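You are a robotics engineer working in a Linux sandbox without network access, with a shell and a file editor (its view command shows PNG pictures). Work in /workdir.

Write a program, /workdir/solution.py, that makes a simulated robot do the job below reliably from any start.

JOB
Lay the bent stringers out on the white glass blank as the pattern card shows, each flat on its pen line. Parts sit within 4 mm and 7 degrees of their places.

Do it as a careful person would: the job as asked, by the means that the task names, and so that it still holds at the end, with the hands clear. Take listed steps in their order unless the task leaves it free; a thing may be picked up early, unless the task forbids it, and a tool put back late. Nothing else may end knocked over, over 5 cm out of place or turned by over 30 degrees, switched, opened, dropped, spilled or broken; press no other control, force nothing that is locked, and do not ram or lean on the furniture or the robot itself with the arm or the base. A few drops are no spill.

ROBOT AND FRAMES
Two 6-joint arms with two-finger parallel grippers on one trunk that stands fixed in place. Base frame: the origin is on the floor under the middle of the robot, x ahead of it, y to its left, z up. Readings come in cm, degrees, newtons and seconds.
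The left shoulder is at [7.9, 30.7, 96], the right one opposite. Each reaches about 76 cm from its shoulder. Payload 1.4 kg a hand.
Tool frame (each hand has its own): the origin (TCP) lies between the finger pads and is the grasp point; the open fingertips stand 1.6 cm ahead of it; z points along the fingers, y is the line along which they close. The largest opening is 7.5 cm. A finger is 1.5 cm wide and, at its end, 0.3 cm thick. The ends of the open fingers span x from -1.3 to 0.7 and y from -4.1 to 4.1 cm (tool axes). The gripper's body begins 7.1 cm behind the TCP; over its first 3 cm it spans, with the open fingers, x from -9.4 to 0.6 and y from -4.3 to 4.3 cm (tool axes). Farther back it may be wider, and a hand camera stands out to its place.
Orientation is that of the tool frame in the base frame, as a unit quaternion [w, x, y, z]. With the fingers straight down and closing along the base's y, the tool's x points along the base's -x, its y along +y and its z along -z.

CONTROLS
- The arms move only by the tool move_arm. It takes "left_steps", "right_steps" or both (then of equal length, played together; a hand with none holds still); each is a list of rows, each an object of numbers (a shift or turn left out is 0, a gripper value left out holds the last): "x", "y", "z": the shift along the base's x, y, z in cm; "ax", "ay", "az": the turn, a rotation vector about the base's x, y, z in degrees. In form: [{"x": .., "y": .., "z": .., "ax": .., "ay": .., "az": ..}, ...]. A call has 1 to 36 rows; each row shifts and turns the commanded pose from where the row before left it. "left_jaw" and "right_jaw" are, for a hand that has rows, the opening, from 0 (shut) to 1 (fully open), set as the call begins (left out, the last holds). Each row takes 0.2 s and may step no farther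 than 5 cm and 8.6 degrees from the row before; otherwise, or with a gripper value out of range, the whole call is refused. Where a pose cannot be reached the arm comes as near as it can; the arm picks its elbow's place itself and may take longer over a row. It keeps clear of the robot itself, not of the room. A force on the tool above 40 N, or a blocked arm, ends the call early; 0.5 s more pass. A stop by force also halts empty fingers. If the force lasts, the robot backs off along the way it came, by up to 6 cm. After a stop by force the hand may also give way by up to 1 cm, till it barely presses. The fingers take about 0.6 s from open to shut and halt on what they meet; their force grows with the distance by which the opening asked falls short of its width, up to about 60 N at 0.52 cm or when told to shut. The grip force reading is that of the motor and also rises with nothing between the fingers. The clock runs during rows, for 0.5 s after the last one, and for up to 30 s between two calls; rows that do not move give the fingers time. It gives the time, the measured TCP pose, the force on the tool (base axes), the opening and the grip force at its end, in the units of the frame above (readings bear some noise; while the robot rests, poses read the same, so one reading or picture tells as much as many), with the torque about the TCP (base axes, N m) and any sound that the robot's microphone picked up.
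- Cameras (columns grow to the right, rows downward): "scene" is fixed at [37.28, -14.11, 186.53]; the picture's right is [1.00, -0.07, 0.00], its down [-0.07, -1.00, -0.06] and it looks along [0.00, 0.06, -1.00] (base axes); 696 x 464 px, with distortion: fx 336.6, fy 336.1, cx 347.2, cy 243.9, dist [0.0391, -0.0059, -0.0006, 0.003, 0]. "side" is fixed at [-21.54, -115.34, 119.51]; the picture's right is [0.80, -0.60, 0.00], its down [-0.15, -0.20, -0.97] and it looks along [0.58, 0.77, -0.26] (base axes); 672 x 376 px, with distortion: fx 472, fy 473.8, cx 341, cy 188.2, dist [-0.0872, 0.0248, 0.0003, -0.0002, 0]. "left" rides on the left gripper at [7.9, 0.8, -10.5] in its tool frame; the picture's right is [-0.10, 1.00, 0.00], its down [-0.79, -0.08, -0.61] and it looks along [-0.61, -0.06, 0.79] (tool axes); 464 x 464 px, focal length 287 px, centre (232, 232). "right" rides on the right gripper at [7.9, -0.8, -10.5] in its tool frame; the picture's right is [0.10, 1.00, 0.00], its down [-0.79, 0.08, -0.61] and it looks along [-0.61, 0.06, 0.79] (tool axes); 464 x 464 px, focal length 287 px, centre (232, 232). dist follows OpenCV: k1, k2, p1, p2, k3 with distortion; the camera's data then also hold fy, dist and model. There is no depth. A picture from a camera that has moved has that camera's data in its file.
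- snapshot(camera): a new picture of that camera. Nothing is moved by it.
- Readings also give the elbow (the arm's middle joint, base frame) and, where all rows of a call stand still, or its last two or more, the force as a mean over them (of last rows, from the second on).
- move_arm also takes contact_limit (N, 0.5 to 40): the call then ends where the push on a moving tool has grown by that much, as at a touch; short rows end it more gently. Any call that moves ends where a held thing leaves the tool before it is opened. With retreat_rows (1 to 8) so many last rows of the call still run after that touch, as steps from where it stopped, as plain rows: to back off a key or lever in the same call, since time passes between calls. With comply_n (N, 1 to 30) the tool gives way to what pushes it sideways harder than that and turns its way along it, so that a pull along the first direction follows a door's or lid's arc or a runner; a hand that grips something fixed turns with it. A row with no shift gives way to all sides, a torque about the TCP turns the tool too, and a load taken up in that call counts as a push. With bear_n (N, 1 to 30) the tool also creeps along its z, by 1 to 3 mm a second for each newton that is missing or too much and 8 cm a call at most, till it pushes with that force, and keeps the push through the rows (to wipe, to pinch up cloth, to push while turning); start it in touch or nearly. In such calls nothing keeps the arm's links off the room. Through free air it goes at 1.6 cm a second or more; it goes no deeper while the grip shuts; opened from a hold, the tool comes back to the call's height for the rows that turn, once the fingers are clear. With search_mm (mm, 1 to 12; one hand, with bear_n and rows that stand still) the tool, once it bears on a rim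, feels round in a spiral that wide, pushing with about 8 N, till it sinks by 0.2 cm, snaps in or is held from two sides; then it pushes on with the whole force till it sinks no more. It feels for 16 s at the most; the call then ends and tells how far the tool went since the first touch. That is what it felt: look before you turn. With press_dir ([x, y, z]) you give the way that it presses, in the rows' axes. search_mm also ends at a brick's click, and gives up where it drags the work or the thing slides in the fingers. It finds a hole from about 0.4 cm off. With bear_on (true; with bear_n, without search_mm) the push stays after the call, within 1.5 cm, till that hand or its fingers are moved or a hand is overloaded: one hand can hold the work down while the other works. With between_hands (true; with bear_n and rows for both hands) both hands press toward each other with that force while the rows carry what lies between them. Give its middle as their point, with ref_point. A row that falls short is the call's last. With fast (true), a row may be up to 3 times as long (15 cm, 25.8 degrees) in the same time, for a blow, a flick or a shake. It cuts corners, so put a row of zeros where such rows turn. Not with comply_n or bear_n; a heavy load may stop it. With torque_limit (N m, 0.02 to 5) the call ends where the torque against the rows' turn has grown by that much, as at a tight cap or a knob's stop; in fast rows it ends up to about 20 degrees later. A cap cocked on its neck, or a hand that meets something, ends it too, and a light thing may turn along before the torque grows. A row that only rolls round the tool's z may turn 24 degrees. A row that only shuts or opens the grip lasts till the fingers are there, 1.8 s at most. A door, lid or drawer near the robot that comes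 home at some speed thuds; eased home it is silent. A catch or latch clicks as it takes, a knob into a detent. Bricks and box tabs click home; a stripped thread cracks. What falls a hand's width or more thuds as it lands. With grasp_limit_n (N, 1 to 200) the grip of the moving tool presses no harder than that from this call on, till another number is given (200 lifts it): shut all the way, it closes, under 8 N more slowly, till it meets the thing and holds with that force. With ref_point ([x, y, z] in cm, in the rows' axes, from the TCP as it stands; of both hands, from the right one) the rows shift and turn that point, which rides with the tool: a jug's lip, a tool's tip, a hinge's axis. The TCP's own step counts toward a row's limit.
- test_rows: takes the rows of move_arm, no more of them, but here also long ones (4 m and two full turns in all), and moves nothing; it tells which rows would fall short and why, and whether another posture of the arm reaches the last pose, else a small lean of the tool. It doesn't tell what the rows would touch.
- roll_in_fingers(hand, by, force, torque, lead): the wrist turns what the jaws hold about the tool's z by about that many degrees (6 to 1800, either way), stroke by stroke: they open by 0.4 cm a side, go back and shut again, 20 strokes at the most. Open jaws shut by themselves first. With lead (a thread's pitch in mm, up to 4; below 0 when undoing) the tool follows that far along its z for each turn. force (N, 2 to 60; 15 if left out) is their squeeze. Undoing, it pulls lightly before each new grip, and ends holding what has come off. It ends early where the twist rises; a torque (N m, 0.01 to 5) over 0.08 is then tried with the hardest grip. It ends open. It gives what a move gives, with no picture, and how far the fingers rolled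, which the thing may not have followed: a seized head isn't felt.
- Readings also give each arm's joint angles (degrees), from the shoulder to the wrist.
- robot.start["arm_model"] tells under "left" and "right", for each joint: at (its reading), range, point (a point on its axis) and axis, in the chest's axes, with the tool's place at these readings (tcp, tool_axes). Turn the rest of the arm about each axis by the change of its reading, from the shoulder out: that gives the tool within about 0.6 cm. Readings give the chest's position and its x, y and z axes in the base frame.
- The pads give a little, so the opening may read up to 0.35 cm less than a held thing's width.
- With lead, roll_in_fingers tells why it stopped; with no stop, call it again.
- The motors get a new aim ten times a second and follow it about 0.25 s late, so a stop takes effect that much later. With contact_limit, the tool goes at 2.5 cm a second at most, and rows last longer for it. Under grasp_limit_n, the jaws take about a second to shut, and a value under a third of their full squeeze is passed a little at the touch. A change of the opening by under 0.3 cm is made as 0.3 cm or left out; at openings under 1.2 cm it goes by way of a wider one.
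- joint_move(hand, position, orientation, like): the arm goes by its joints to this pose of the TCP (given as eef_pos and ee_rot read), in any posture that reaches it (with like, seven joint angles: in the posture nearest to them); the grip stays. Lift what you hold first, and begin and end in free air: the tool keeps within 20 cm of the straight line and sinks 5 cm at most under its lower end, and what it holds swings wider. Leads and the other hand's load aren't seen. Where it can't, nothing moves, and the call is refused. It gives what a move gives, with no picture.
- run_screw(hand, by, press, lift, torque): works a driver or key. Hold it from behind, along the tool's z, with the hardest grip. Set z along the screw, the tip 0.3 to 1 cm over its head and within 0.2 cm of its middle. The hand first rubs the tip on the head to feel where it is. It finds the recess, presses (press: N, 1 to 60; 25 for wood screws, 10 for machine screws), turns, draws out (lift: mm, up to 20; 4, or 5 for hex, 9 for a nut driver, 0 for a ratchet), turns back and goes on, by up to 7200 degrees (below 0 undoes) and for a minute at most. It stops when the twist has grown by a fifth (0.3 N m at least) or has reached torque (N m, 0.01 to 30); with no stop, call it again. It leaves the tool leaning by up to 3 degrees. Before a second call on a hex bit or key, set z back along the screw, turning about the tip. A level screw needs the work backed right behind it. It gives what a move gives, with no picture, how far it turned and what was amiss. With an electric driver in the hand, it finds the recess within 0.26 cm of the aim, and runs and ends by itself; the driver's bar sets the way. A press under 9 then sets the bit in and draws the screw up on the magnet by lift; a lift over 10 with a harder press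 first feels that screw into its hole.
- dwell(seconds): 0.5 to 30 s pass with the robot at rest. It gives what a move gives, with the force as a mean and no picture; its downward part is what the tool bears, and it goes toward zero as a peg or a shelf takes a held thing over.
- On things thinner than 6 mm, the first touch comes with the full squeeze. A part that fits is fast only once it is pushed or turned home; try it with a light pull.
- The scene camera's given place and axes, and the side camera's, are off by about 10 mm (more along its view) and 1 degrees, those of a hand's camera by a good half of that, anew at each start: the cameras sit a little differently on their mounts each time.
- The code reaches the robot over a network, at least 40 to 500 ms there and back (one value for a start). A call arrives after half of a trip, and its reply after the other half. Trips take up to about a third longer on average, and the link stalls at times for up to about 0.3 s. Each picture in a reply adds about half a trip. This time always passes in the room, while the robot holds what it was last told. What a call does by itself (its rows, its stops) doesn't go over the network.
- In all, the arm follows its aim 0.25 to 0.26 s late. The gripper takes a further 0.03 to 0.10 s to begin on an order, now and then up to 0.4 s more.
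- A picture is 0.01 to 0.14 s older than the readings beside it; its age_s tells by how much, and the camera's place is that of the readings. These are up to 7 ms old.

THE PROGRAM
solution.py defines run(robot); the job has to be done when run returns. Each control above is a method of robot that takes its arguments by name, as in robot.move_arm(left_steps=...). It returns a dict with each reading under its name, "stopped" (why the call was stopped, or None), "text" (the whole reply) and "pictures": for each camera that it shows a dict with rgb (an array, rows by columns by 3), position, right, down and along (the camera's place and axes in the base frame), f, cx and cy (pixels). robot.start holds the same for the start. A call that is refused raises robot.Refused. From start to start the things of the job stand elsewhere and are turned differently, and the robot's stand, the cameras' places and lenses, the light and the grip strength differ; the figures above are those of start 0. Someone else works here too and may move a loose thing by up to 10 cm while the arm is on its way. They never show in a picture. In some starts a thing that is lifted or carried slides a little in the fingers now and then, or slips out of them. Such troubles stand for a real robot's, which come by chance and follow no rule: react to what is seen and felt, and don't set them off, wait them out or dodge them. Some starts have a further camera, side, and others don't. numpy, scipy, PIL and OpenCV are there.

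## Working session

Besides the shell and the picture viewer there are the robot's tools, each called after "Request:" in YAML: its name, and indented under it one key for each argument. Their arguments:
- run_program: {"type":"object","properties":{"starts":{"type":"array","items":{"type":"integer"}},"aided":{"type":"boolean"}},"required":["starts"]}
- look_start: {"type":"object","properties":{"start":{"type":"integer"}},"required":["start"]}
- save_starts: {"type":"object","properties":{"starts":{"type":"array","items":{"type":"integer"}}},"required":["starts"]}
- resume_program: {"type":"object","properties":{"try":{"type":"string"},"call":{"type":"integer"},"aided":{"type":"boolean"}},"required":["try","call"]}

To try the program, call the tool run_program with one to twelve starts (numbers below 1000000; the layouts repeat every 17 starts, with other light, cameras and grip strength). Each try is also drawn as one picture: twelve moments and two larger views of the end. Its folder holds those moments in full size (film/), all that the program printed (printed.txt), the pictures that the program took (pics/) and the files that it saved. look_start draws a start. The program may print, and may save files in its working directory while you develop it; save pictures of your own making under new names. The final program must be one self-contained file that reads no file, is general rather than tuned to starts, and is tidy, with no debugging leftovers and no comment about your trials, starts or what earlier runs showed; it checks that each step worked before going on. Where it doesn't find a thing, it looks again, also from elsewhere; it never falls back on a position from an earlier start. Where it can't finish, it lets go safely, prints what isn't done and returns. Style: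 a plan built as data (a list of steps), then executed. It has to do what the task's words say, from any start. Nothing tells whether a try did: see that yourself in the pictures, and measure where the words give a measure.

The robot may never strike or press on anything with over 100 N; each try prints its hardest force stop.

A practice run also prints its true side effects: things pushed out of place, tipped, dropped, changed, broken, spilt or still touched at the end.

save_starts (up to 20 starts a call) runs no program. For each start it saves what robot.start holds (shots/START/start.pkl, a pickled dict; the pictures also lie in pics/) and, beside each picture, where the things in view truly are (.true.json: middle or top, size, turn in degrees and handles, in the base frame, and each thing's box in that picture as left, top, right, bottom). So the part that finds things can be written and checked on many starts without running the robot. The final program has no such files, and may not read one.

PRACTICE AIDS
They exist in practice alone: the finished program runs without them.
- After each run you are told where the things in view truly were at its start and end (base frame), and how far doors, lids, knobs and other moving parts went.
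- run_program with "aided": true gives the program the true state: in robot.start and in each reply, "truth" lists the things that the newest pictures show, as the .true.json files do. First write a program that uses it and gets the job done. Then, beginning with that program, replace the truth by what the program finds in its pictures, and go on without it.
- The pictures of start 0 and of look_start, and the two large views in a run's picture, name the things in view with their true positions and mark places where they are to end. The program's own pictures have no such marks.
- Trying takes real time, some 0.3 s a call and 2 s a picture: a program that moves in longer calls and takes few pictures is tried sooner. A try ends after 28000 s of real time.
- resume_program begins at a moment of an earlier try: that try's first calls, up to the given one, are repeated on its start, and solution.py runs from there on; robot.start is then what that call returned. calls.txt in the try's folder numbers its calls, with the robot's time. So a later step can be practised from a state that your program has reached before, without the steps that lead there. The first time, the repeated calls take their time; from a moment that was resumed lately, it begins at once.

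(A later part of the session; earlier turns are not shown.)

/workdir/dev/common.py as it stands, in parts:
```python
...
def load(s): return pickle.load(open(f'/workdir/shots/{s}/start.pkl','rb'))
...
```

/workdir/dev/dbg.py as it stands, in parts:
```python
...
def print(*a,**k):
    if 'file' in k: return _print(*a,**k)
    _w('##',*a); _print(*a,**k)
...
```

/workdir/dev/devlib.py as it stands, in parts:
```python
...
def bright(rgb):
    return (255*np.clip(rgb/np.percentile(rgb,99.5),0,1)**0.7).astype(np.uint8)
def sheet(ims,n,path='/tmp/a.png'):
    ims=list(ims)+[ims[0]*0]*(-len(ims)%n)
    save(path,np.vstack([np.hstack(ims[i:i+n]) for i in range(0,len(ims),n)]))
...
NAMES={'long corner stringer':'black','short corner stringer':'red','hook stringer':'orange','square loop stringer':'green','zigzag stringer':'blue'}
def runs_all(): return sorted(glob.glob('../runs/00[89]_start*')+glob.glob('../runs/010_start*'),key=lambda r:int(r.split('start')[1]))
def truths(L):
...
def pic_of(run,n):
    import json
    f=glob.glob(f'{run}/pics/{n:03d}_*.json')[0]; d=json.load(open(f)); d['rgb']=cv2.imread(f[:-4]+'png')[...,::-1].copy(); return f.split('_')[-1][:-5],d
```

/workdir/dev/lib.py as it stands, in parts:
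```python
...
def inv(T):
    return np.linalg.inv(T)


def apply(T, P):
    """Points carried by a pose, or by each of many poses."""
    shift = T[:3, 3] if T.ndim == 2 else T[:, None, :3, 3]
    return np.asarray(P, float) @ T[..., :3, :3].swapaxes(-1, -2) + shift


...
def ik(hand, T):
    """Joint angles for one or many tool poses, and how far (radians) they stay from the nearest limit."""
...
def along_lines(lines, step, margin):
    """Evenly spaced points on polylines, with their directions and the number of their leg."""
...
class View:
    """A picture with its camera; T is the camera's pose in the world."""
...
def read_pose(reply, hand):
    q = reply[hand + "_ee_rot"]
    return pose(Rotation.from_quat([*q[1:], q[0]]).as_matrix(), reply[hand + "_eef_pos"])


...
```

```bash
cd /workdir/runs && grep -v "hover\|shut" 018_start9/debug.txt | cut -c1-230
```

```text
[0] STEP move the hands aside
[2] STEP find the blank and the slabs
[3] STEP survey the table
[64] PARTS 13 30 bla[ 46.6 -14.5  75.2]1.00 bla[48.9 18.8 75.8]1.00 bla[54.2 20.8 75.2]0.99 gre[ 41.7 -31.3  74.9]1.00 gre[ 33.4 -32.7  74.8]1.00 red[ 51.9 -36.8  75.8]1.00 blu[ 48.9 -48.5  75.9]1.00 blu[ 53.6 -48.3  75.8]1.00 red
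[64] STEP lay the stringers out
[66] PICK v0 black [ 46.6 -14.5  75.2] ->4 right cost 0.5 open 1.7 pr True z [-0.    0.01 -1.  ] share 0.98 moved 0.02 0.2 t=123
[83]    weak [ 26 141]/[ 53 149] 1.0
[88]   laid v4 share 0.98 [0.06 0.46] 1
[90]    weak [11 39]/[21 41] 1.0
[90] PICK v5 red [ 51.8 -11.7  74.3] ->7 right cost 1.2 open 1.7 pr True z [ 0.33  0.03 -0.94] share 0.95 moved 0.05 0.3 t=160
[106]   laid v8 share 0.97 [0.11 0.29] 2
[108] PICK v9 red [ 51.8 -36.8  75.8] ->3 right cost 0.4 open 1.7 pr True z [-0.  0. -1.] share 0.97 moved 0.04 0.3 t=184
[123]   laid v12 share 0.97 [0.09 0.05] 3
[125] PICK v13 orange [34.3 11.5 75.8] ->12 right cost 0.8 open 1.7 pr False z [ 0.03  0.17 -0.99] share 0.97 moved 0.53 1.5 t=219
[148]   laid v17 share 0.97 [0.26 0.38] 3
[150] PICK v18 orange [ 40.  -16.8  75.2] ->12 right cost 0.2 open 1.7 pr True z [-0.    0.02 -1.  ] share 0.97 moved 0.04 0.1 t=263
[168]   laid v21 share 0.97 [0.17 0.19] 4
[170] PICK v22 orange [41.9  9.8 75.8] ->9 right cost 1.1 open 1.7 pr False z [ 0.07  0.34 -0.94] share 0.97 moved 0.42 1.4 t=298
[191]   laid v25 share 0.97 [0.16 0.5 ] 5
[193] PICK v26 blue [ 48.8 -48.4  75.8] ->13 right cost 1.3 open 1.7 pr True z [-0.03  0.02 -1.  ] share 0.97 moved 0.09 0.8 t=327
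[209]   laid v29 share 0.97 [0.08 0.68] 6
[211] PICK v30 green [ 33.4 -32.6  74.8] ->11 right cost 1.3 open 1.7 pr True z [-0.01 -0.   -1.  ] share 0.98 moved 0.05 0.2 t=355
[214] ## Trouble: the fingers do not hold the green stringer; they are 0.00 cm apart
[218] PICK v31 blue [ 53.6 -48.3  75.8] ->10 right cost 1.3 open 1.7 pr True z [-0. -0. -1.] share 0.97 moved 0.09 0.5 t=370
[238]   laid v34 share 0.97 [0.11 0.48] 7
[240] PICK v35 green [ 41.7 -31.2  74.9] ->8 right cost 1.3 open 1.7 pr False z [ 0.03 -0.04 -1.  ] share 0.98 moved 0.11 1.0 t=412
[252]    weak [32 64]/[56 80] 1.0
[256]    weak [33 65]/[59 71] 1.0
[260]    weak [33 65]/[56 70] 1.0
[265]   laid v40 share 0.98 [0.08 0.19] 8
[268] PICK v41 black [48.9 18.8 75.8] ->2 left cost 1.7 open 1.7 pr True z [-0.15 -0.1  -0.98] share 0.98 moved 0.02 0.1 t=461
[288]   laid v45 share 0.98 [0.05 0.11] 9
[290] PICK v46 black [54.1 20.8 75.2] ->0 left cost 2.5 open 1.7 pr True z [-0.1  -0.15 -0.98] share 0.98 moved 0.05 1.2 t=516
[320]   laid v52 share 0.98 [0.33 0.8 ] 9
[323] PICK v53 black [ 44.3 -10.8  75.2] ->0 right cost 0.4 open 1.7 pr True z [-0.01  0.   -1.  ] share 0.98 moved 0.03 0.2 t=581
[340]   laid v56 share 0.98 [0.13 0.19] 10
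[348] PARTS 13 4 gre[ 33.4 -32.6  74.7]1.00
[350] PICK v61 green [ 33.4 -32.6  74.7] ->11 right cost 1.4 open 1.7 pr True z [ 0.01  0.   -1.  ] share 0.98 moved 0.02 0.1 t=625
[353] ## Trouble: the fingers do not hold the green stringer; they are 0.00 cm apart
[363] PARTS 13 4 gre[ 33.4 -32.6  74.7]1.00
[365] PICK v66 green [ 33.4 -32.6  74.7] ->11 right cost 1.6 open 1.7 pr False z [ 0.14 -0.22 -0.97] share 0.98 moved 0.02 0.1 t=645
[394]   laid v72 share 0.98 [0.3  0.62] 10
[396] PICK v73 green [ 38.9 -24.9  75. ] ->11 right cost 0.2 open 1.7 pr True z [ 0.    0.01 -1.  ] share 0.98 moved 0.03 0.2 t=692
[413]   laid v76 share 0.98 [0.11 0.2 ] 11
[413] STEP look again for missing stringers
[474]    weak [6 0]/[13  0] 1.0
[474]    weak [7 0]/[13  0] 1.0
[474] PARTS 16 30 bla[ 71.2 -52.7  76.5]0.83 bla[51.5 22.6 74.9]0.65 bla[ 71.3 -52.2  76.4]0.09
[482] PARTS 15 4 
[491] PARTS 13 4 
[501] PARTS 14 5 bla[ 71.9 -38.   75.9]0.87
[501] STEP fetch stringers from under the blank
[506] blank 0.9 0.8 (array([0.12, 1.19, 0.19]), array([1., 0., 3.])) (array([-0.08, -1.1 , -0.01]), array([-1.,  0.,  2.]))
[507] blank 0.9 -0.25 (array([-0.12,  1.18,  0.26]), array([-3.,  4.,  8.])) (array([-0.06, -1.17,  0.27]), array([-2., -1.,  9.]))
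[508] blank -5.0 -0.25 (array([-0.31, -0.01, -0.6 ]), array([ 1., 21., 28.])) (array([-0.42,  0.17, -0.7 ]), array([  3., -22.,  26.]))
[509] blank -5.0 0.0 (array([-0.28, -1.21, -1.93]), array([ 0., 14.,  1.])) (array([ 0.38,  1.22, -2.08]), array([  1., -15.,  -7.]))
[510] blank -5.0 0.0 (array([-0.59, -0.89, -1.41]), array([-1., 10., -9.])) (array([ 0.23,  1.52, -0.43]), array([  1., -12.,  -6.]))
[511] blank -5.0 0.0 (array([-0.29, -1.03, -0.31]), array([-7., 17., -4.])) (array([ 0.24,  1.3 , -0.06]), array([  4., -12.,  -5.]))
[512] blank -5.0 0.0 (array([-0.04, -1.01, -0.47]), array([ 6.,  5., -5.])) (array([-0.57,  1.26,  0.18]), array([ -1., -12.,  -4.]))
[513] blank -5.0 0.0 (array([ 0.15, -1.11, -0.44]), array([ 5.,  8., -6.])) (array([-0.69,  1.17,  0.03]), array([ -5., -15.,  -2.]))
[514] blank -5.0 0.0 (array([ 0.05, -1.4 , -0.26]), array([ 4., 10., -6.])) (array([-0.01,  0.98,  0.03]), array([ -6., -16.,  -2.]))
[515] blank -5.0 0.0 (array([ 0.64, -1.6 , -0.14]), array([ 4., 12., -6.])) (array([-0.1 ,  0.8 , -0.26]), array([ -7., -17.,  -4.]))
[516] blank -5.0 0.0 (array([-0.07, -1.3 ,  0.03]), array([ 5., 11., -7.])) (array([-0.12,  1.14, -0.13]), array([ -7., -18.,  -4.]))
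[517] blank -5.0 0.0 (array([-0.03, -1.31,  0.36]), array([ 0., 12., -1.])) (array([-0.14,  1.06,  0.07]), array([  1., -11.,   0.]))
[518] blank -5.0 -0.5 (array([-0.02, -1.24,  0.38]), array([ 0., 12.,  8.])) (array([-0.1 ,  1.19,  0.21]), array([ -3., -16.,   4.]))
[519] blank 0.9 0.1 (array([ 0.41,  1.06, -0.17]), array([-5., -1.,  2.])) (array([ 0.52, -1.06, -0.6 ]), array([ 5.,  2., -2.]))
[534] find_blank [39.1   9.71 76.3 ] 0.7101689957294214
[534]    weak [ 37 222]/[ 88 256] 1.0
[534]    weak [36 50]/[ 72 112] 1.0
[534]    weak [34 51]/[ 72 139] 3.0
[534]    weak [51 41]/[89 46] 1.0
[534]    weak [35 47]/[72 81] 1.0
[534]    weak [35 48]/[72 98] 3.0
[534]    weak [51 45]/[87 98] 1.0
[534]    weak [36 49]/[72 62] 1.0
[534]    weak [41 52]/[87 86] 1.0
[534]    weak [40 52]/[ 86 102] 3.0
[534] PARTS 14 6 
[551]    weak [11 20]/[29 21] 1.0
[551]    weak [10 20]/[29 22] 1.0
[551] PARTS 15 8 bla[ 36.7 -12.   74.4]1.00
[554]    weak [6 6]/[22  6] 1.0
[554] PICK v106 black [ 36.8 -12.   74.4] ->6 left cost 0.4 open 1.7 pr True z [ 0.02  0.01 -1.  ] share 0.98 moved 0.05 0.9 t=963
[563]    weak [22 30]/[45 30] 1.0
[571]   laid v109 share 0.98 [0.18 0.18] 12
[574] PICK v110 red [ 52.1 -16.2  74.3] ->5 right cost 1.3 open 1.7 pr True z [ 0.27 -0.16 -0.95] share 0.97 moved 0.03 0.2 t=986
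[581]    weak [33 13]/[59 25] 1.0
[585]    weak [20  4]/[55 37] 1.0
[585]    weak [21 12]/[55 58] 1.0
[585] ## Trouble: the blank is not where it was
[601] find_blank [39.19  9.76 76.45] 0.7237135106314276
[601]    weak [43 10]/[87 60] 3.0
[601]    weak [39 16]/[94 16] 1.0
[601]    weak [36  6]/[90  9] 7.0
[601]    weak [43  6]/[73 17] 1.0
[601]    weak [41 10]/[87 51] 3.0
[601]    weak [35 16]/[95 16] 1.0
[601]    weak [53  6]/[91 14] 7.0
[601]    weak [37  6]/[73  9] 3.0
[601]    weak [39 10]/[87 61] 3.0
[601] PARTS 15 6 red[31.5  2.7 76.6]1.00
[603] PICK v118 red [31.5  2.6 76.6] ->5 left cost 0.3 open 1.7 pr True z [-0.   -0.05 -1.  ] share 0.97 moved 0.04 0.4 t=1039
[616]    weak [16  0]/[32  0] 1.0
[621]   laid v121 share 0.97 [0.12 0.26] 13
[623] PICK v122 red [46.5 -4.8 74.3] ->1 left cost 1.4 open 1.7 pr True z [ 0.15 -0.3  -0.94] share 0.97 moved 0.02 1.1 t=1077
[632]    weak [39 10]/[71 10] 1.0
[635]    weak [28  0]/[71  0] 1.0
[635]    weak [35  0]/[71  0] 1.0
[635] ## Trouble: the blank is not where it was
[651] find_blank [38.97  9.62 76.37] 0.7079050362218823
[651]    weak [54  0]/[93 14] 7.0
[651]    weak [46  0]/[93 10] 7.0
[651]    weak [50  0]/[91 33] 3.0
[651]    weak [32  5]/[70 86] 1.0
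[651]    weak [32  5]/[ 71 100] 1.0
[651]    weak [29  4]/[84 98] 1.0
[651]    weak [39  9]/[ 83 109] 3.0
[651] PARTS 15 6 red[46.3 17.3 76.5]1.00
[654] PICK v130 green [39.   1.6 76.4] ->11 left cost 0.2 open 1.7 pr True z [-0.  0. -1.] share 0.98 moved 0.04 0.5 t=1126
[674]   laid v134 share 0.98 [0.33 0.56] 6
[676] PICK v135 green [38.8  1.5 76.4] ->11 left cost 0.2 open 1.7 pr True z [ 0.    0.01 -1.  ] share 0.98 moved 0.10 0.3 t=1164
[693]   laid v138 share 0.98 [0.04 0.52] 7
[695] PICK v139 red [31.4  2.5 76.4] ->5 left cost 0.3 open 1.7 pr True z [-0.    0.01 -1.  ] share 0.97 moved 0.19 0.8 t=1217
[711]   laid v142 share 0.97 [0.11 0.13] 8
[713]    weak [15  0]/[54  4] 1.0
[713] PICK v143 green [39.  17.9 76.5] ->8 left cost 0.3 open 1.7 pr True z [-0.  0. -1.] share 0.98 moved 0.20 1.0 t=1260
[735]   laid v148 share 0.98 [0.11 0.43] 9
[737]    weak [7 5]/[41 17] 1.0
[737] PICK v149 red [46.5  2.3 76.4] ->7 left cost 0.5 open 1.7 pr True z [ 0.   -0.17 -0.98] share 0.97 moved 0.47 1.6 t=1316
[745]    weak [21  8]/[36 14] 1.0
[750]    weak [18  4]/[37  8] 1.0
[759]   laid v153 share 0.97 [0.36 0.91] 9
[761] PICK v154 red [46.2  2.5 76.4] ->7 left cost 0.5 open 1.7 pr True z [-0.   -0.17 -0.99] share 0.97 moved 0.12 0.3 t=1356
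[778]   laid v157 share 0.97 [0.07 0.11] 10
[780]    weak [14  0]/[39  0] 1.0
[780] PICK v158 red [31.6 17.4 76.5] ->3 left cost 0.5 open 1.7 pr True z [ 0.   -0.17 -0.99] share 0.97 moved 0.08 1.2 t=1390
[801]   laid v162 share 0.97 [0.16 0.1 ] 11
[803] PICK v163 black [33.1  3.9 76.5] ->4 left cost 0.6 open 1.7 pr True z [ 0.  0. -1.] share 0.98 moved 0.26 1.0 t=1430
[819]   laid v166 share 0.98 [0.06 0.07] 12
[821] PICK v167 blue [46.2  9.6 76.4] ->13 left cost 0.6 open 1.7 pr True z [-0. -0. -1.] share 0.97 moved 0.29 0.6 t=1463
[838]   laid v170 share 0.97 [0.04 0.09] 13
[840] PICK v171 blue [31.9 10.1 76.5] ->10 left cost 0.7 open 1.7 pr True z [ 0.11  0.14 -0.98] share 0.97 moved 0.14 0.5 t=1499
[857]    weak [32  0]/[62  0] 1.0
[857]   laid v174 share 0.97 [0.12 0.15] 14
[857] STEP put the blank back
[860]    weak [34  0]/[67  0] 1.0
[862] blank 0.9 0.8 (array([ 0.1 ,  1.08, -0.02]), array([-1.,  0.,  2.])) (array([ 0.19, -1.15, -0.12]), array([-1.,  0.,  1.]))
[863] blank 0.9 -0.25 (array([-0.03,  1.08, -0.01]), array([-2.,  2.,  3.])) (array([ 0.09, -1.09, -0.1 ]), array([0., 0., 2.]))
[864] blank -5.0 -0.25 (array([-0.15, -1.06, -0.73]), array([ 0., 20., 21.])) (array([-0.28,  2.03, -1.12]), array([ -1., -16.,   7.]))
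[865] blank -5.0 0.0 (array([-0.09, -1.04, -1.85]), array([ 5., 16., -0.])) (array([-0.42,  2.01, -2.24]), array([ -0., -11.,  -7.]))
[866] blank -5.0 0.0 (array([ 0.12, -1.9 , -0.47]), array([ 6., 11., -6.])) (array([-0.45,  1.17, -0.64]), array([  1., -12.,  -6.]))
[867] blank -5.0 0.0 (array([ 0.21, -1.71, -0.04]), array([ 6., 12., -6.])) (array([-0.15,  1.31, -0.05]), array([ -7., -16.,  -3.]))
[868] blank -5.0 0.0 (array([-0.53, -1.59,  0.26]), array([ 2., 12., -3.])) (array([-0.2 ,  1.32, -0.36]), array([ 6., -8., -5.]))
[869] blank -5.0 0.0 (array([ 0.03, -1.37, -0.05]), array([-5., 16., -3.])) (array([ 0.29,  1.56, -0.29]), array([ -1., -12.,  -6.]))
[870] blank -5.0 0.0 (array([-0.2 , -1.32, -0.08]), array([-6., 16., -4.])) (array([ 0.52,  1.57, -0.06]), array([ -3., -11.,  -4.]))
[871] blank -5.0 0.0 (array([ 0.04, -1.24, -0.15]), array([-7., 18., -5.])) (array([ 0.45,  1.69, -0.09]), array([  4., -11.,  -5.]))
[872] blank -5.0 0.0 (array([-0.02, -1.3 , -0.12]), array([-8., 18., -3.])) (array([ 0.15,  1.63, -0.  ]), array([  5., -12.,  -4.]))
[873] blank -5.0 0.0 (array([-0.14, -1.34,  0.1 ]), array([-0., 12., -2.])) (array([0.05, 1.59, 0.43]), array([  0., -11.,  -1.]))
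[874] blank -5.0 -0.5 (array([-0.13, -1.38,  0.56]), array([-4., 15.,  7.])) (array([0.1 , 1.5 , 0.35]), array([  0., -11.,   6.]))
[875] blank 0.9 0.1 (array([ 0.26, -0.03,  0.54]), array([-1., -1.,  5.])) (array([ 0.07, -0.43,  0.34]), array([-2.,  4.,  5.]))
[890] find_blank [ 39.1  -17.29  74.8 ] 0.9036339603188248
[890]    weak [ 52 237]/[ 98 271] 1.0
[890]    weak [30  0]/[85  0] 1.0
[890] PARTS 15 6 
[890] STEP check the pattern
[903] PARTS 15 6 
[903] CHECK 13 0:0.14/0 1:0.11/2 2:0.21/0 4:0.09/1 5:0.17/0 6:0.12/0 7:0.12/0 8:0.05/0 9:0.17/0 10:0.07/0 11:0.08/0 12:0.24/0 13:0.09/0
[906] PICK v189 red [ 31.3 -10.5  75. ] ->3 right cost 0.2 open 1.7 pr True z [ 0.   -0.01 -1.  ] share 0.97 moved 0.09 0.9 t=1750
[924]   laid v192 share 0.97 [0.12 0.14] 14
[924] STEP lay the stringers out
[924] STEP look again for missing stringers
[924] STEP fetch stringers from under the blank
[924] STEP put the blank back
[924] STEP check the pattern
[937] PARTS 15 6 
[937] CHECK 14 0:0.15/0 1:0.11/2 2:0.21/1 3:0.13/1 4:0.07/1 5:0.16/1 6:0.13/0 7:0.12/0 8:0.06/0 9:0.18/0 10:0.08/0 11:0.06/0 12:0.23/0 13:0.08/0
[939] END 14 [ 38.87 -17.34  74.83] t=1833
```

View /workdir/runs/018_start9/film.png

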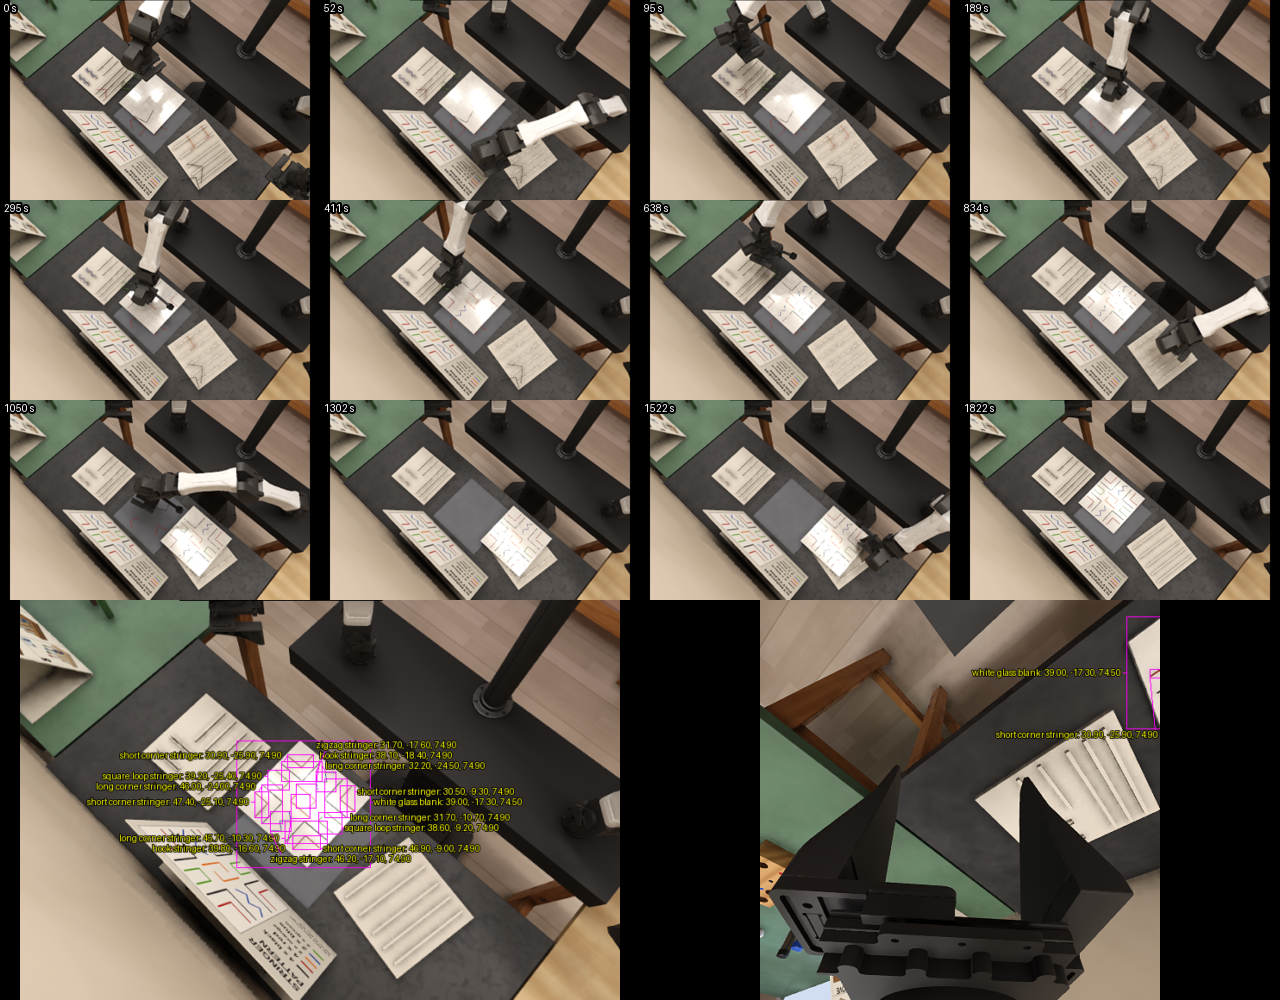

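```bash
cd /workdir/runs && ls 018_start9 018_start9/film && cat 018_start9/printed.txt | cut -c1-300; grep -v "hover\|shut" 018_start3/debug.txt | cut -c1-200
```

```text
018_start9:
calls.txt
debug.txt
end.pkl
film
film.png
pics
printed.txt
replies.pkl
solution.py
views.pkl

018_start9/film:
00_0s.png
01_52s.png
02_95s.png
03_189s.png
04_295s.png
05_411s.png
06_638s.png
07_834s.png
08_1050s.png
09_1302s.png
10_1522s.png
11_1822s.png
Trouble: the fingers do not hold the green stringer; they are 0.00 cm apart
Trouble: the fingers do not hold the green stringer; they are 0.00 cm apart
Trouble: the blank is not where it was
Trouble: the blank is not where it was
[0] STEP move the hands aside
[2] STEP find the blank and the slabs
[3] STEP survey the table
[64] PARTS 14 30 bla[ 45.4 -14.   74.9]1.00 bla[47.8 20.1 75.8]1.00 bla[48.2 13.9 75.2]0.98 bla[42.1 12.3 76. ]0.96 gre[ 40.4 -18.7  74.9]0.86 gre[ 49.4 -12.   75. ]0.76 red[ 48.5 -32.9  75.8]1.00 red
[64] STEP lay the stringers out
[66] PICK v0 red [34.5 -7.  75. ] ->5 right cost 0.3 open 1.7 pr True z [-0.    0.01 -1.  ] share 0.97 moved 0.01 0.1 t=126
[82]   laid v3 share 0.97 [0.07 0.09] 1
[84] PICK v4 red [ 37.8 -16.6  75.1] ->7 right cost 0.6 open 1.7 pr True z [ 0.04 -0.01 -1.  ] share 0.97 moved 0.01 0.2 t=156
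[102]   laid v7 share 0.97 [0.25 0.93] 1
[104] PICK v8 red [ 35.9 -19.8  75. ] ->7 right cost 0.5 open 1.7 pr True z [-0.  0. -1.] share 0.97 moved 0.02 0.2 t=189
[108] ## Trouble: the arm stopped: stopped in row 1 (right hand): the force on the tool passed its limit at 40 N (the readings are from after the stop); the commanded pose is now the measured one
[118] PARTS 14 4 red[ 35.9 -19.7  75. ]1.00
[120] PICK v13 green [ 40.5 -18.7  75. ] ->11 right cost 0.2 open 1.7 pr True z [-0. -0. -1.] share 0.98 moved 0.02 0.1 t=216
[137]   laid v16 share 0.98 [0.1  0.09] 2
[139] PICK v17 red [ 36.  -19.7  75. ] ->7 right cost 0.3 open 1.7 pr True z [-0.   -0.01 -1.  ] share 0.97 moved 0.02 0.2 t=251
[157]   laid v20 share 0.97 [0.17 0.44] 3
[159] PICK v21 red [ 48.9 -10.4  75. ] ->3 right cost 1.8 open 1.7 pr True z [ 0.32  0.11 -0.94] share 0.97 moved 0.01 0.4 t=281
[177]   laid v24 share 0.97 [0.08 0.17] 4
[185] PARTS 14 4 gre[ 49.3 -11.9  74.9]1.00
[187] PICK v29 black [ 45.5 -13.9  74.9] ->0 right cost 0.3 open 1.7 pr True z [-0. -0. -1.] share 0.95 moved 0.02 0.2 t=330
[204]   laid v32 share 0.98 [0.15 0.83] 5
[212] PARTS 14 4 gre[ 49.3 -11.9  74.9]1.00
[214] PICK v37 green [ 49.3 -11.9  74.9] ->8 right cost 1.4 open 1.7 pr True z [ 0.12  0.12 -0.99] share 0.98 moved 0.02 0.2 t=371
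[230]   laid v40 share 0.98 [0.11 0.07] 6
[232] PICK v41 red [ 48.6 -32.9  75.8] ->1 right cost 0.3 open 1.7 pr True z [-0.01  0.01 -1.  ] share 0.97 moved 0.06 0.5 t=405
[249]   laid v44 share 0.97 [0.05 0.27] 7
[251] PICK v45 blue [ 46.1 -44.7  75.9] ->13 right cost 0.9 open 1.7 pr True z [-0.04  0.02 -1.  ] share 0.97 moved 0.04 0.2 t=434
[267]   laid v48 share 0.97 [0.11 0.34] 8
[270] PICK v49 black [42.2 12.3 75.9] ->4 left cost 1.0 open 1.7 pr False z [ 0.1   0.02 -0.99] share 0.96 moved 0.10 0.5 t=465
[292]   laid v53 share 0.98 [0.07 0.4 ] 9
[295] PICK v54 orange [42.2  9.9 75.8] ->9 right cost 1.2 open 1.7 pr False z [ 0.02  0.35 -0.94] share 0.97 moved 0.04 0.4 t=524
[313]   laid v57 share 0.97 [0.07 0.18] 10
[315]    weak [0 7]/[19 37] 1.0
[315] PICK v58 orange [34.2 10.5 75.9] ->12 right cost 1.4 open 1.7 pr True z [ 0.18 -0.01 -0.98] share 0.97 moved 0.06 0.5 t=552
[320] ## Trouble: the fingers do not hold the orange stringer; they are 0.60 cm apart
[325] PICK v59 black [48.2 13.8 75.2] ->2 left cost 1.6 open 1.7 pr True z [ 0.21 -0.24 -0.95] share 0.98 moved 0.12 0.8 t=567
[351]   laid v64 share 0.98 [0.15 0.15] 11
[354] PICK v65 blue [ 51.  -44.3  75.9] ->10 right cost 2.0 open 1.7 pr True z [-0.03 -0.03 -1.  ] share 0.97 moved 0.12 1.1 t=627
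[380]   laid v70 share 0.97 [0.15 0.28] 12
[383] PICK v71 black [47.9 20.2 75.8] ->6 left cost 3.3 open 1.7 pr True z [ 0.37  0.32 -0.87] share 0.97 moved 0.11 0.4 t=677
[408]   laid v76 share 0.98 [0.05 0.03] 13
[416] PARTS 14 4 ora[34.2 10.5 75.9]1.00
[418] PICK v81 orange [34.2 10.6 75.9] ->12 left cost 2.9 open 1.7 pr False z [-0.27 -0.32 -0.91] share 0.97 moved 0.07 0.4 t=728
[441]   laid v85 share 0.97 [0.23 0.81] 14
[441] STEP look again for missing stringers
[441] STEP fetch stringers from under the blank
[441] STEP put the blank back
[441] STEP check the pattern
[454] PARTS 14 6 
[454] CHECK 13 0:0.12/1 1:0.05/0 2:0.12/0 3:0.08/0 4:0.07/1 5:0.11/0 6:0.07/0 7:0.14/0 8:0.14/0 9:0.12/0 10:0.17/0 11:0.14/0 13:0.12/1
[456] PICK v92 orange [ 43.2 -13.5  75. ] ->12 right cost 0.2 open 1.7 pr True z [-0.01 -0.   -1.  ] share 0.97 moved 0.07 0.6 t=784
[474]   laid v95 share 0.97 [0.12 0.22] 14
[474] STEP lay the stringers out
[474] STEP look again for missing stringers
[474] STEP fetch stringers from under the blank
[474] STEP put the blank back
[474] STEP check the pattern
[487] PARTS 14 6 
[487] CHECK 14 0:0.13/1 1:0.05/0 2:0.11/1 3:0.08/0 4:0.06/1 5:0.10/1 6:0.05/0 7:0.14/0 8:0.13/0 9:0.10/0 10:0.20/0 11:0.13/0 12:0.09/0 13:0.12/1
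[489] END 14 [ 43.43 -12.52  74.85] t=833
```

```bash
cd /workdir/runs && awk -F'[][]' '$2>=84 && $2<=109' 018_start3/debug.txt | cut -c1-200; sed -n 104,110p 018_start3/calls.txt | cut -c1-260; echo; grep -B6 "laid v\(17\|52\|72\|134\|153\) " 018_start9/debug.txt | grep -v weak | cut -c1-170; grep -A1 "PICK v\(30\|61\|66\) " 018_start9/debug.txt | cut -c1-170
```

```text
[84] PICK v4 red [ 37.8 -16.6  75.1] ->7 right cost 0.6 open 1.7 pr True z [ 0.04 -0.01 -1.  ] share 0.97 moved 0.01 0.2 t=156
[88]   shut w 0.21 off [0.06 0.09 0.14] F [-3. -1.  8.]
[92]   hover v5 share 0.89 off [ 0.05 -0.55  2.38] ang 3.6 grip [-1.36  1.52  1.42] n [-0.    0.01  1.  ] F [-1. -0.  2.] sl 1.0 [ 45 110]/[ 54 131]
[97]   hover v6 share 0.88 off [-0.04  0.06 -0.1 ] ang 2.4 grip [-1.33  1.53  1.34] n [-0.01  0.05  1.  ] F [ 1. -1. -1.] sl 1.0 [40 90]/[ 50 116]
[102]   laid v7 share 0.97 [0.25 0.93] 1
[104] PICK v8 red [ 35.9 -19.8  75. ] ->7 right cost 0.5 open 1.7 pr True z [-0.  0. -1.] share 0.97 moved 0.02 0.2 t=189
[108] ## Trouble: the arm stopped: stopped in row 1 (right hand): the force on the tool passed its limit at 40 N (the readings are from after the stop); the commanded pose is now the measured one
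104 220.2 s snapshot
105 222.1 s move_arm
106 223.3 s move_arm
107 224.8 s move_arm
108 226.4 s move_arm
109 227.7 s move_arm
110 229.4 s move_arm

[123]   laid v12 share 0.97 [0.09 0.05] 3
[125] PICK v13 orange [34.3 11.5 75.8] ->12 right cost 0.8 open 1.7 pr False z [ 0.03  0.17 -0.99] share 0.97 moved 0.53 1.5 t=219
[132]   shut w 0.19 off [ 0.08  0.3  -0.08] F [-6. -7.  8.]
[136]   hover v14 share 0.94 off [-0.07  0.32  2.25] ang 6.6 grip [ 0.34 -0.78  1.05] n [-0.19  0.11 -0.98] F [-1. -0.  1.] sl 1.0 [ 45 165]/[ 51 170]
[140]   hover v15 share 0.94 off [ 0.07 -0.13 -0.07] ang 1.6 grip [ 0.4  -0.8   1.05] n [-0.17  0.11 -0.98] F [ 4.  1. -2.] sl 1.0 [ 36 146]/[ 38 156]
[143]   hover v16 share 0.94 off [-0.04  0.11  0.01] ang 0.7 grip [ 0.39 -0.81  1.06] n [-0.17  0.1  -0.98] F [ 3.  1. -2.] sl 1.0 [ 33 148]/[ 37 156]
[148]   laid v17 share 0.97 [0.26 0.38] 3
--
[294]   shut w 0.19 off [ 0.14 -0.04  0.18] F [-6.  1.  3.]
[298]   hover v47 share 0.96 off [-0.16 -0.18  2.33] ang 2.4 grip [0.32 2.18 2.05] n [ 0.2  -0.22  0.95] F [-1.  2.  1.] sl 1.0 [59 47]/[66 52]
[303]   hover v48 share 0.97 off [ 0.01  0.19 -0.2 ] ang 0.5 grip [0.32 2.18 2.05] n [ 0.2  -0.23  0.95] F [-4.  6.  1.] sl 1.0 [47 30]/[62 32]
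[307]   hover v49 share 0.97 off [-0.03  0.22 -0.18] ang 0.9 grip [0.3  2.18 2.05] n [ 0.21 -0.22  0.95] F [ 6. -7. -2.] sl 1.0 [42 30]/[61 31]
[311]   hover v50 share 0.97 off [ 0.25 -0.36  0.45] ang 1.3 grip [0.32 2.19 2.06] n [ 0.21 -0.22  0.95] F [ 2. -2.  2.] sl 1.0 [46 44]/[63 52]
[315]   hover v51 share 0.97 off [-0.24  0.2  -0.25] ang 0.4 grip [0.33 2.19 2.04] n [ 0.2  -0.22  0.96] F [ 5. -6.  1.] sl 1.0 [40 30]/[63 32]
[320]   laid v52 share 0.98 [0.33 0.8 ] 9
--
[368]   shut w 0.19 off [-0.14 -0.02 -0.03] F [-0. -1.  1.]
[372]   hover v67 share 0.80 off [ 0.08 -0.36  2.15] ang 4.9 grip [-1.01  1.31  1.23] n [-0.03  0.02 -1.  ] F [ 0. -0.  1.] sl 1.0 [71 52]/[74 56]
[377]   hover v68 share 0.80 off [-0.01 -0.02  0.02] ang 3.7 grip [-0.95  1.33  1.18] n [-0.05 -0.04 -1.  ] F [-0.  0.  2.] sl 1.0 [69 39]/[75 44]
[381]   hover v69 share 0.80 off [ 0.28  0.12 -0.17] ang 8.3 grip [-0.97  1.31  1.38] n [-0.05  0.1  -0.99] F [-1.  0. -1.] sl 1.0 [69 38]/[72 40]
[385]   hover v70 share 0.80 off [0.1  0.01 0.14] ang 3.8 grip [-0.99  1.33  1.25] n [-0.04  0.03 -1.  ] F [-4. -1.  1.] sl 1.0 [71 39]/[76 43]
[389]   hover v71 share 0.80 off [0.17 0.05 0.07] ang 0.6 grip [-0.96  1.33  1.23] n [-0.04  0.02 -1.  ] F [-3. -0.  1.] sl 1.0 [70 38]/[74 41]
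[394]   laid v72 share 0.98 [0.3  0.62] 10
--
[651] PARTS 15 6 red[46.3 17.3 76.5]1.00
[654] PICK v130 green [39.   1.6 76.4] ->11 left cost 0.2 open 1.7 pr True z [-0.  0. -1.] share 0.98 moved 0.04 0.5 t=1126
[658]   shut w 0.19 off [0.07 0.04 0.3 ] F [-5.  3.  3.]
[662]   hover v131 share 0.97 off [0.2  0.01 2.09] ang 2.4 grip [-0.13  1.36  1.5 ] n [-0.04  0.01 -1.  ] F [0. 1. 1.] sl 1.0 [31 10]/[41 30]
[665]   hover v132 share 0.97 off [-0.02  0.01  0.06] ang 2.6 grip [-0.09  1.38  1.42] n [-0.04 -0.04 -1.  ] F [ 0. -0.  2.] sl 1.0 [27  0]/[34  8]
[669]   hover v133 share 0.97 off [ 0.05 -0.11  0.05] ang 1.3 grip [-0.09  1.37  1.45] n [-0.04 -0.01 -1.  ] F [-2.  2.  2.] sl 1.0 [30  0]/[33 15]
[674]   laid v134 share 0.98 [0.33 0.56] 6
--
[741]   shut w 0.19 off [0.11 0.07 0.09] F [ 1. -1.  6.]
[745]   hover v150 share 0.95 off [ 0.17 -0.07  2.11] ang 1.4 grip [0.23 1.47 1.51] n [-0.18 -0.01 -0.98] F [-1.  0.  2.] sl 1.0 [21  8]/[36 14]
[750]   hover v151 share 0.95 off [ 0.11  0.11 -0.06] ang 0.5 grip [0.24 1.46 1.5 ] n [-0.18 -0.01 -0.98] F [ 5. -5.  2.] sl 1.0 [28  0]/[36 14]
[754]   hover v152 share 0.95 off [0.12 0.03 0.11] ang 0.7 grip [0.25 1.46 1.49] n [-0.19 -0.02 -0.98] F [-3.  2.  1.] sl 1.0 [29  4]/[37  8]
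[759]   laid v153 share 0.97 [0.36 0.91] 9
[211] PICK v30 green [ 33.4 -32.6  74.8] ->11 right cost 1.3 open 1.7 pr True z [-0.01 -0.   -1.  ] share 0.98 moved 0.05 0.2 t=355
[214]   shut w 0.00 off [ 0.5  -1.84 -0.74] F [ 0.  0. 31.]
--
[350] PICK v61 green [ 33.4 -32.6  74.7] ->11 right cost 1.4 open 1.7 pr True z [ 0.01  0.   -1.  ] share 0.98 moved 0.02 0.1 t=625
[353]   shut w 0.00 off [ 0.3  -1.2  -0.54] F [ 2.  1. 27.]
--
[365] PICK v66 green [ 33.4 -32.6  74.7] ->11 right cost 1.6 open 1.7 pr False z [ 0.14 -0.22 -0.97] share 0.98 moved 0.02 0.1 t=645
[368]   shut w 0.19 off [-0.14 -0.02 -0.03] F [-0. -1.  1.]
```

```bash
cd /workdir/dev && cat > v.py <<'E'
from devlib import *
run='../runs/'+sys.argv[1]; VV=pickle.load(open(run+'/views.pkl','rb')); ims=[]
for k in map(int,sys.argv[2:]):
    d=VV[k]; v=View.__new__(View); v.T,v.f,v.centre=d['T'],d['f'],d['centre']; v.dist=None
    im=bright(cv2.imdecode(d['rgb'],1).astype(float))
    for line in d['lines']:
        P=along_lines([line],0.5,0)[0]; Q=apply(inv(v.T),P); ok=Q[:,2]>2
        for u,w in Q[ok,:2]/Q[ok,2:]*v.f+v.centre:
            if 0<=u<463 and 0<=w<463: im[int(round(w)),int(round(u))]=(255,0,255)
    cv2.putText(im,f"v{k} c{d['n']} {d['tag']}",(3,14),0,0.5,(255,255,0),1); ims.append(im)
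sheet(ims,3)
E
python3 - <<'E'
from devlib import *
ims=[]
for n in (554,581,585,632,635,713):
    c,d=pic_of('../runs/018_start9',n); im=d['rgb'].copy(); cv2.putText(im,f"{n} {c}",(3,14),0,0.5,(255,255,0),1); ims.append(im)
sheet(ims,3)
E
```

```text
Traceback (most recent call last):
  File "<stdin>", line 4, in <module>
  File "/workdir/dev/devlib.py", line 42, in pic_of
    f=glob.glob(f'{run}/pics/{n:03d}_*.json')[0]; d=json.load(open(f)); d['rgb']=cv2.imread(f[:-4]+'png')[...,::-1].copy(); return f.split('_')[-1][:-5],d
      ~~~~~~~~~~~~~~~~~~~~~~~~~~~~~~~~~~~~~~~^^^
IndexError: list index out of range
```

View /tmp/a.png

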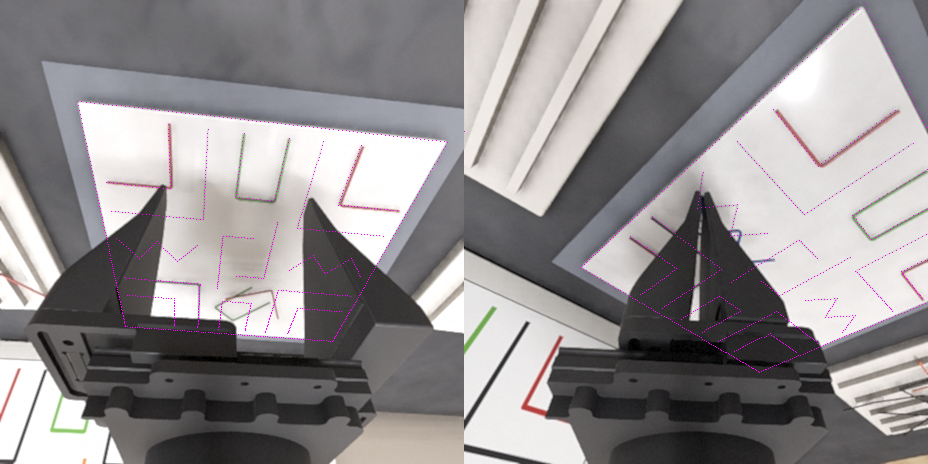

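```bash
cd /workdir/dev && ls ../runs/018_start9/pics | wc -l; ls ../runs/018_start9/pics | tail -4; python3 v.py 018_start9 106 110 111 122 123 143 150 151 174
```

```text
532
997_left.json
997_left.png
999_left.json
999_left.png
```

View /tmp/a.png

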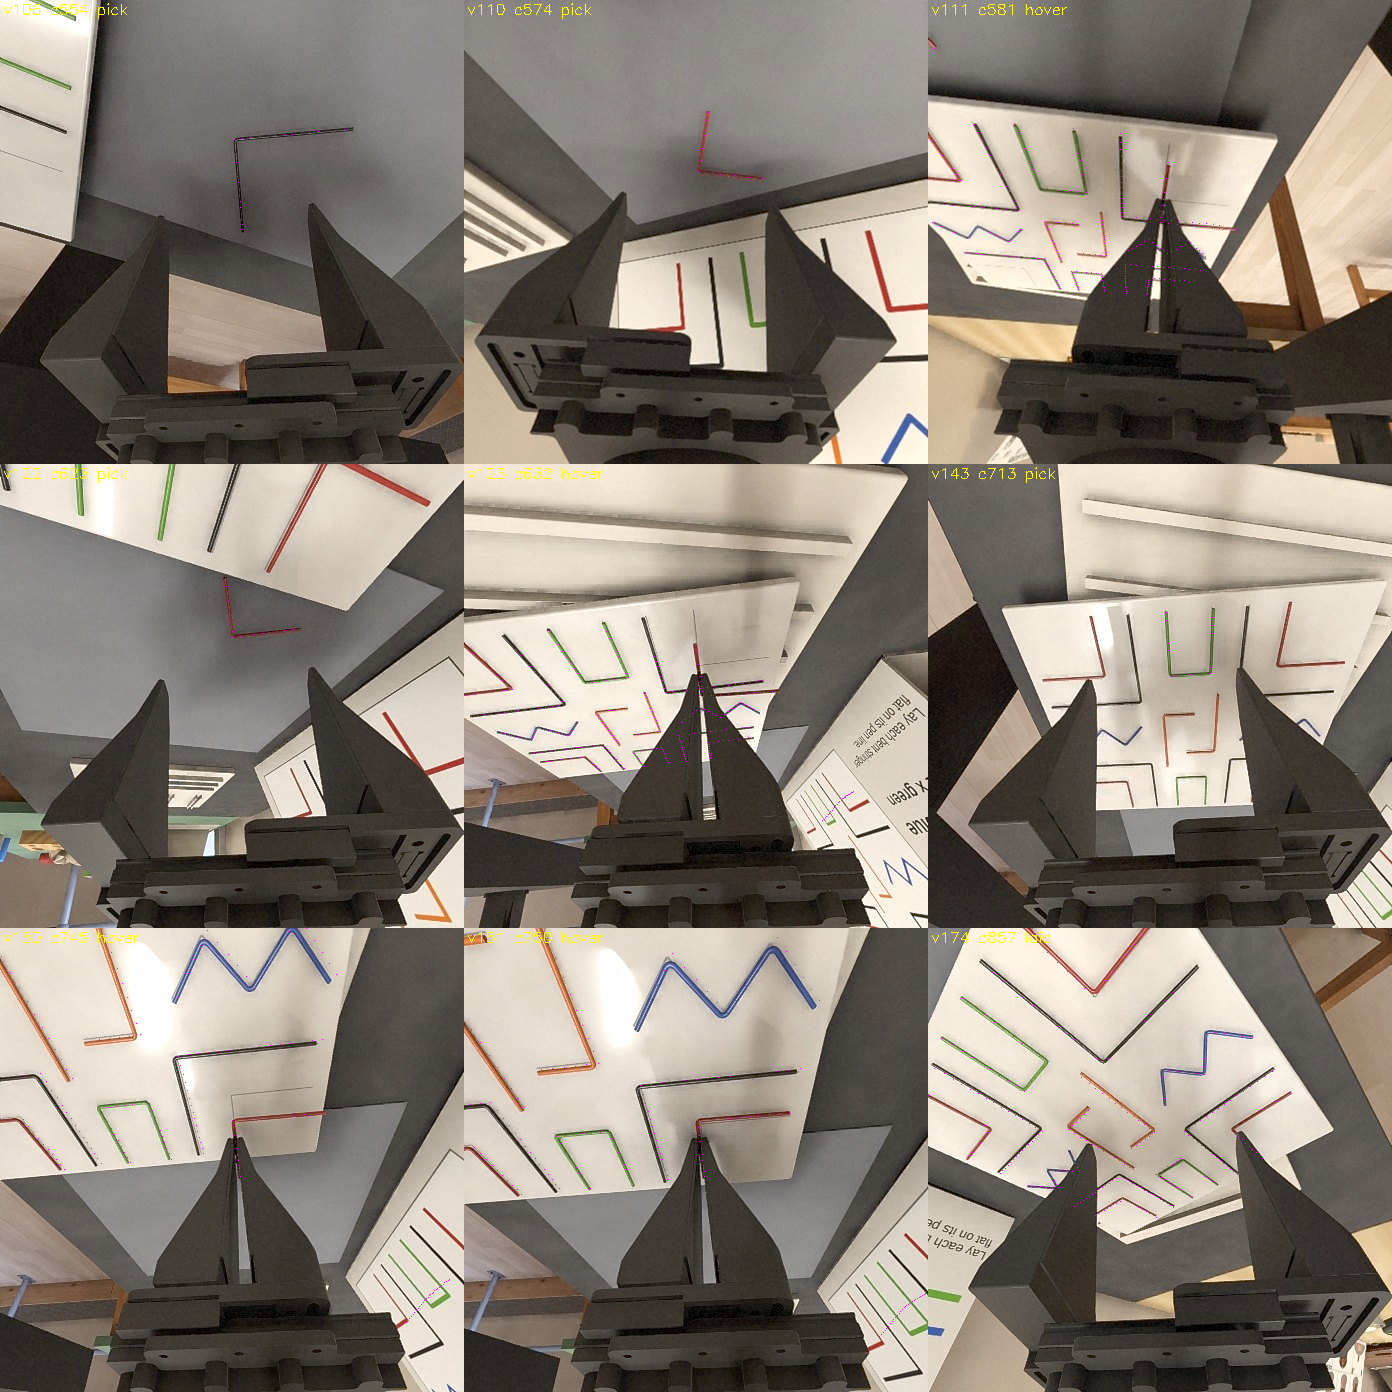

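```bash
cd /workdir/dev && cat > r.py <<'E'
from devlib import *
st,R=pickle.load(open('../runs/'+sys.argv[1]+'/replies.pkl','rb')); h=sys.argv[2]
for n in range(int(sys.argv[3]),int(sys.argv[4])+1):
    k,o,r,c=R[n-1]
    if k!='move_arm': print(n,k); continue
    rows=o.get(h+'_steps',[]); d=np.sum([[w[a] for a in ('x','y','z','ax','ay','az')] for w in rows],0) if rows else 0
    cmd=R[n][3][h] if n<len(R) else c[h]
    print(n,len(rows),'d',d,{a:round(b,2) for a,b in o.items() if 'steps' not in a},'\n     pos',np.array(r[h+'_eef_pos']),'cmd',cmd[:3,3],'dq',np.degrees(ik(h,cmd)[0]-ik(h,read_pose(r,h))[0]).round(1),'F',np.array(r[h+'_contact_force']).round(0),'w',r[h+'_width'],'q',np.array(r[h+'_joint angles']).round(0),r['stopped'] or '')
E
python3 r.py 018_start9 right 210 215;python3 r.py 018_start9 right 351 353; python3 r.py 018_start3 right 103 109
```

```text
210 9 d [-10.73 -13.77  -1.33   0.3   -1.22 -21.67] {'right_jaw': 1.0} 
     pos [ 32.93 -31.66  79.87] cmd [ 32.95 -31.52  80.12] dq [-0.1 -0.8  0.3 -0.   0.5 -0.4] F [ 4.  1. -1.] w 7.49 q [  2.  26.   0. 118.  41.  92. -33.] 
211 snapshot
212 5 d [-0.05  0.06 -3.14 -0.02 -0.07  0.22] {'right_jaw': np.float64(0.23)} 
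     pos [ 32.87 -31.61  76.92] cmd [ 32.89 -31.46  76.98] dq [-0.1 -0.4  0.2 -0.2  0.6 -0.2] F [-1.  0.  2.] w 5.7 q [  3.  30.   0. 120.  34.  92. -33.] 
213 5 d [ 0.03  0.15 -1.81  0.55 -0.36 -0.33] {} 
     pos [ 32.88 -32.54  76.33] cmd [ 32.92 -31.31  75.17] dq [-0.2  1.2  0.8 -2.8  4.4 -0.3] F [ 2.  2. 33.] w 2.36 q [  3.  31.   0. 121.  33.  95. -32.] 
214 2 d [0. 0. 0. 0. 0. 0.] {'grasp_limit_n': 15.0, 'right_jaw': 0.0} 
     pos [ 33.46 -33.28  76.35] cmd [ 32.92 -31.31  75.17] dq [ 0.   0.9  1.1 -1.8  6.7 -1. ] F [ 0.  0. 31.] w 0.0 q [  2.  32.   0. 120.  32.  97. -33.] 
215 2 d [0. 0. 0. 0. 0. 0.] {'right_jaw': 0.17} 
     pos [ 33.14 -32.86  76.34] cmd [ 32.92 -31.31  75.17] dq [-0.2  0.9  1.  -2.5  5.6 -0.6] F [ 3.  2. 33.] w 1.33 q [  3.  32.   0. 121.  32.  96. -33.] 
351 5 d [-0.07 -0.07 -3.14 -0.09  0.06 -0.05] {'right_jaw': np.float64(0.23)} 
     pos [ 34.36 -33.57  77.87] cmd [ 34.41 -33.44  77.93] dq [ 0.2 -0.3  0.3 -0.4 -0.  -0.8] F [-2. -0.  2.] w 5.09 q [ -1.  30.   0. 117.  37.  91. -37.] 
352 5 d [ 0.05  0.13 -1.8  -0.08 -0.46 -0.59] {} 
     pos [ 34.38 -34.05  77.04] cmd [ 34.46 -33.32  76.13] dq [-0.2  0.7  1.  -2.6  2.7 -0.8] F [ 2.  1. 28.] w 2.05 q [ -1.  32.   0. 117.  36.  94. -37.] 
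353 2 d [0. 0. 0. 0. 0. 0.] {'grasp_limit_n': 15.0, 'right_jaw': 0.0} 
     pos [ 34.81 -34.63  77.09] cmd [ 34.46 -33.32  76.13] dq [-0.1  0.8  0.9 -1.5  4.4 -1.1] F [ 2.  1. 27.] w 0.0 q [ -1.  32.   0. 117.  34.  95. -37.] 
103 16 d [ -1.7    2.85  -0.52   7.24   1.58 -89.84] {'right_jaw': 1.0} 
     pos [ 35.87 -18.03  80.92] cmd [ 35.78 -17.94  80.93] dq [-0.1  0.1 -0.1  0.3  0.4 -0.8] F [-3. -2.  1.] w 7.49 q [ 20.  28.   0. 110.  39.  92.  19.] 
104 snapshot
105 5 d [ 0.01  0.04 -3.14  0.12 -0.04 -0.39] {'right_jaw': np.float64(0.23)} 
     pos [ 35.65 -18.09  77.85] cmd [ 35.79 -17.9   77.79] dq [ 0.   0.1 -0.1 -0.4  0.2 -0.7] F [-2. -1.  1.] w 5.36 q [ 20.  32.   0. 112.  34.  92.  20.] 
106 2 d [ 0.14  0.19 -0.26  0.35 -0.24 -0.7 ] {} 
     pos [ 35.85 -17.81  77.59] cmd [ 35.93 -17.71  77.52] dq [-0.1  0.2 -0.1 -0.2  0.3 -0.5] F [-2. -0.  1.] w 3.56 q [ 20.  32.   0. 112.  33.  92.  20.] 
107 4 d [-0.06 -0.09 -1.65 -0.01  0.21  0.09] {} 
     pos [ 35.77 -17.89  76.26] cmd [ 35.87 -17.79  75.87] dq [ 0.1  0.4  0.4 -1.3 -0.  -0.2] F [-3. -0. 11.] w 1.82 q [ 20.  34.   0. 112.  31.  91.  20.] 
108 2 d [0. 0. 0. 0. 0. 0.] {'grasp_limit_n': 15.0, 'right_jaw': 0.0} 
     pos [ 35.84 -17.88  76.35] cmd [ 35.84 -17.88  76.35] dq [0. 0. 0. 0. 0. 0.] F [4. 1. 4.] w 0.21 q [ 20.  34.   0. 112.  31.  91.  20.] stopped in row 1 (right hand): the force on the tool passed its limit at 40 N (the readings are from after the stop); the commanded pose is now the measured one
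109 2 d [0. 0. 0. 0. 0. 0.] {'right_jaw': 0.17} 
     pos [ 35.85 -17.66  76.37] cmd [ 35.84 -17.88  76.35] dq [-0.   0.1 -0.2  0.4 -0.6  0.2] F [4. 2. 4.] w 1.3 q [ 20.  34.   0. 112.  31.  91.  20.] 
```

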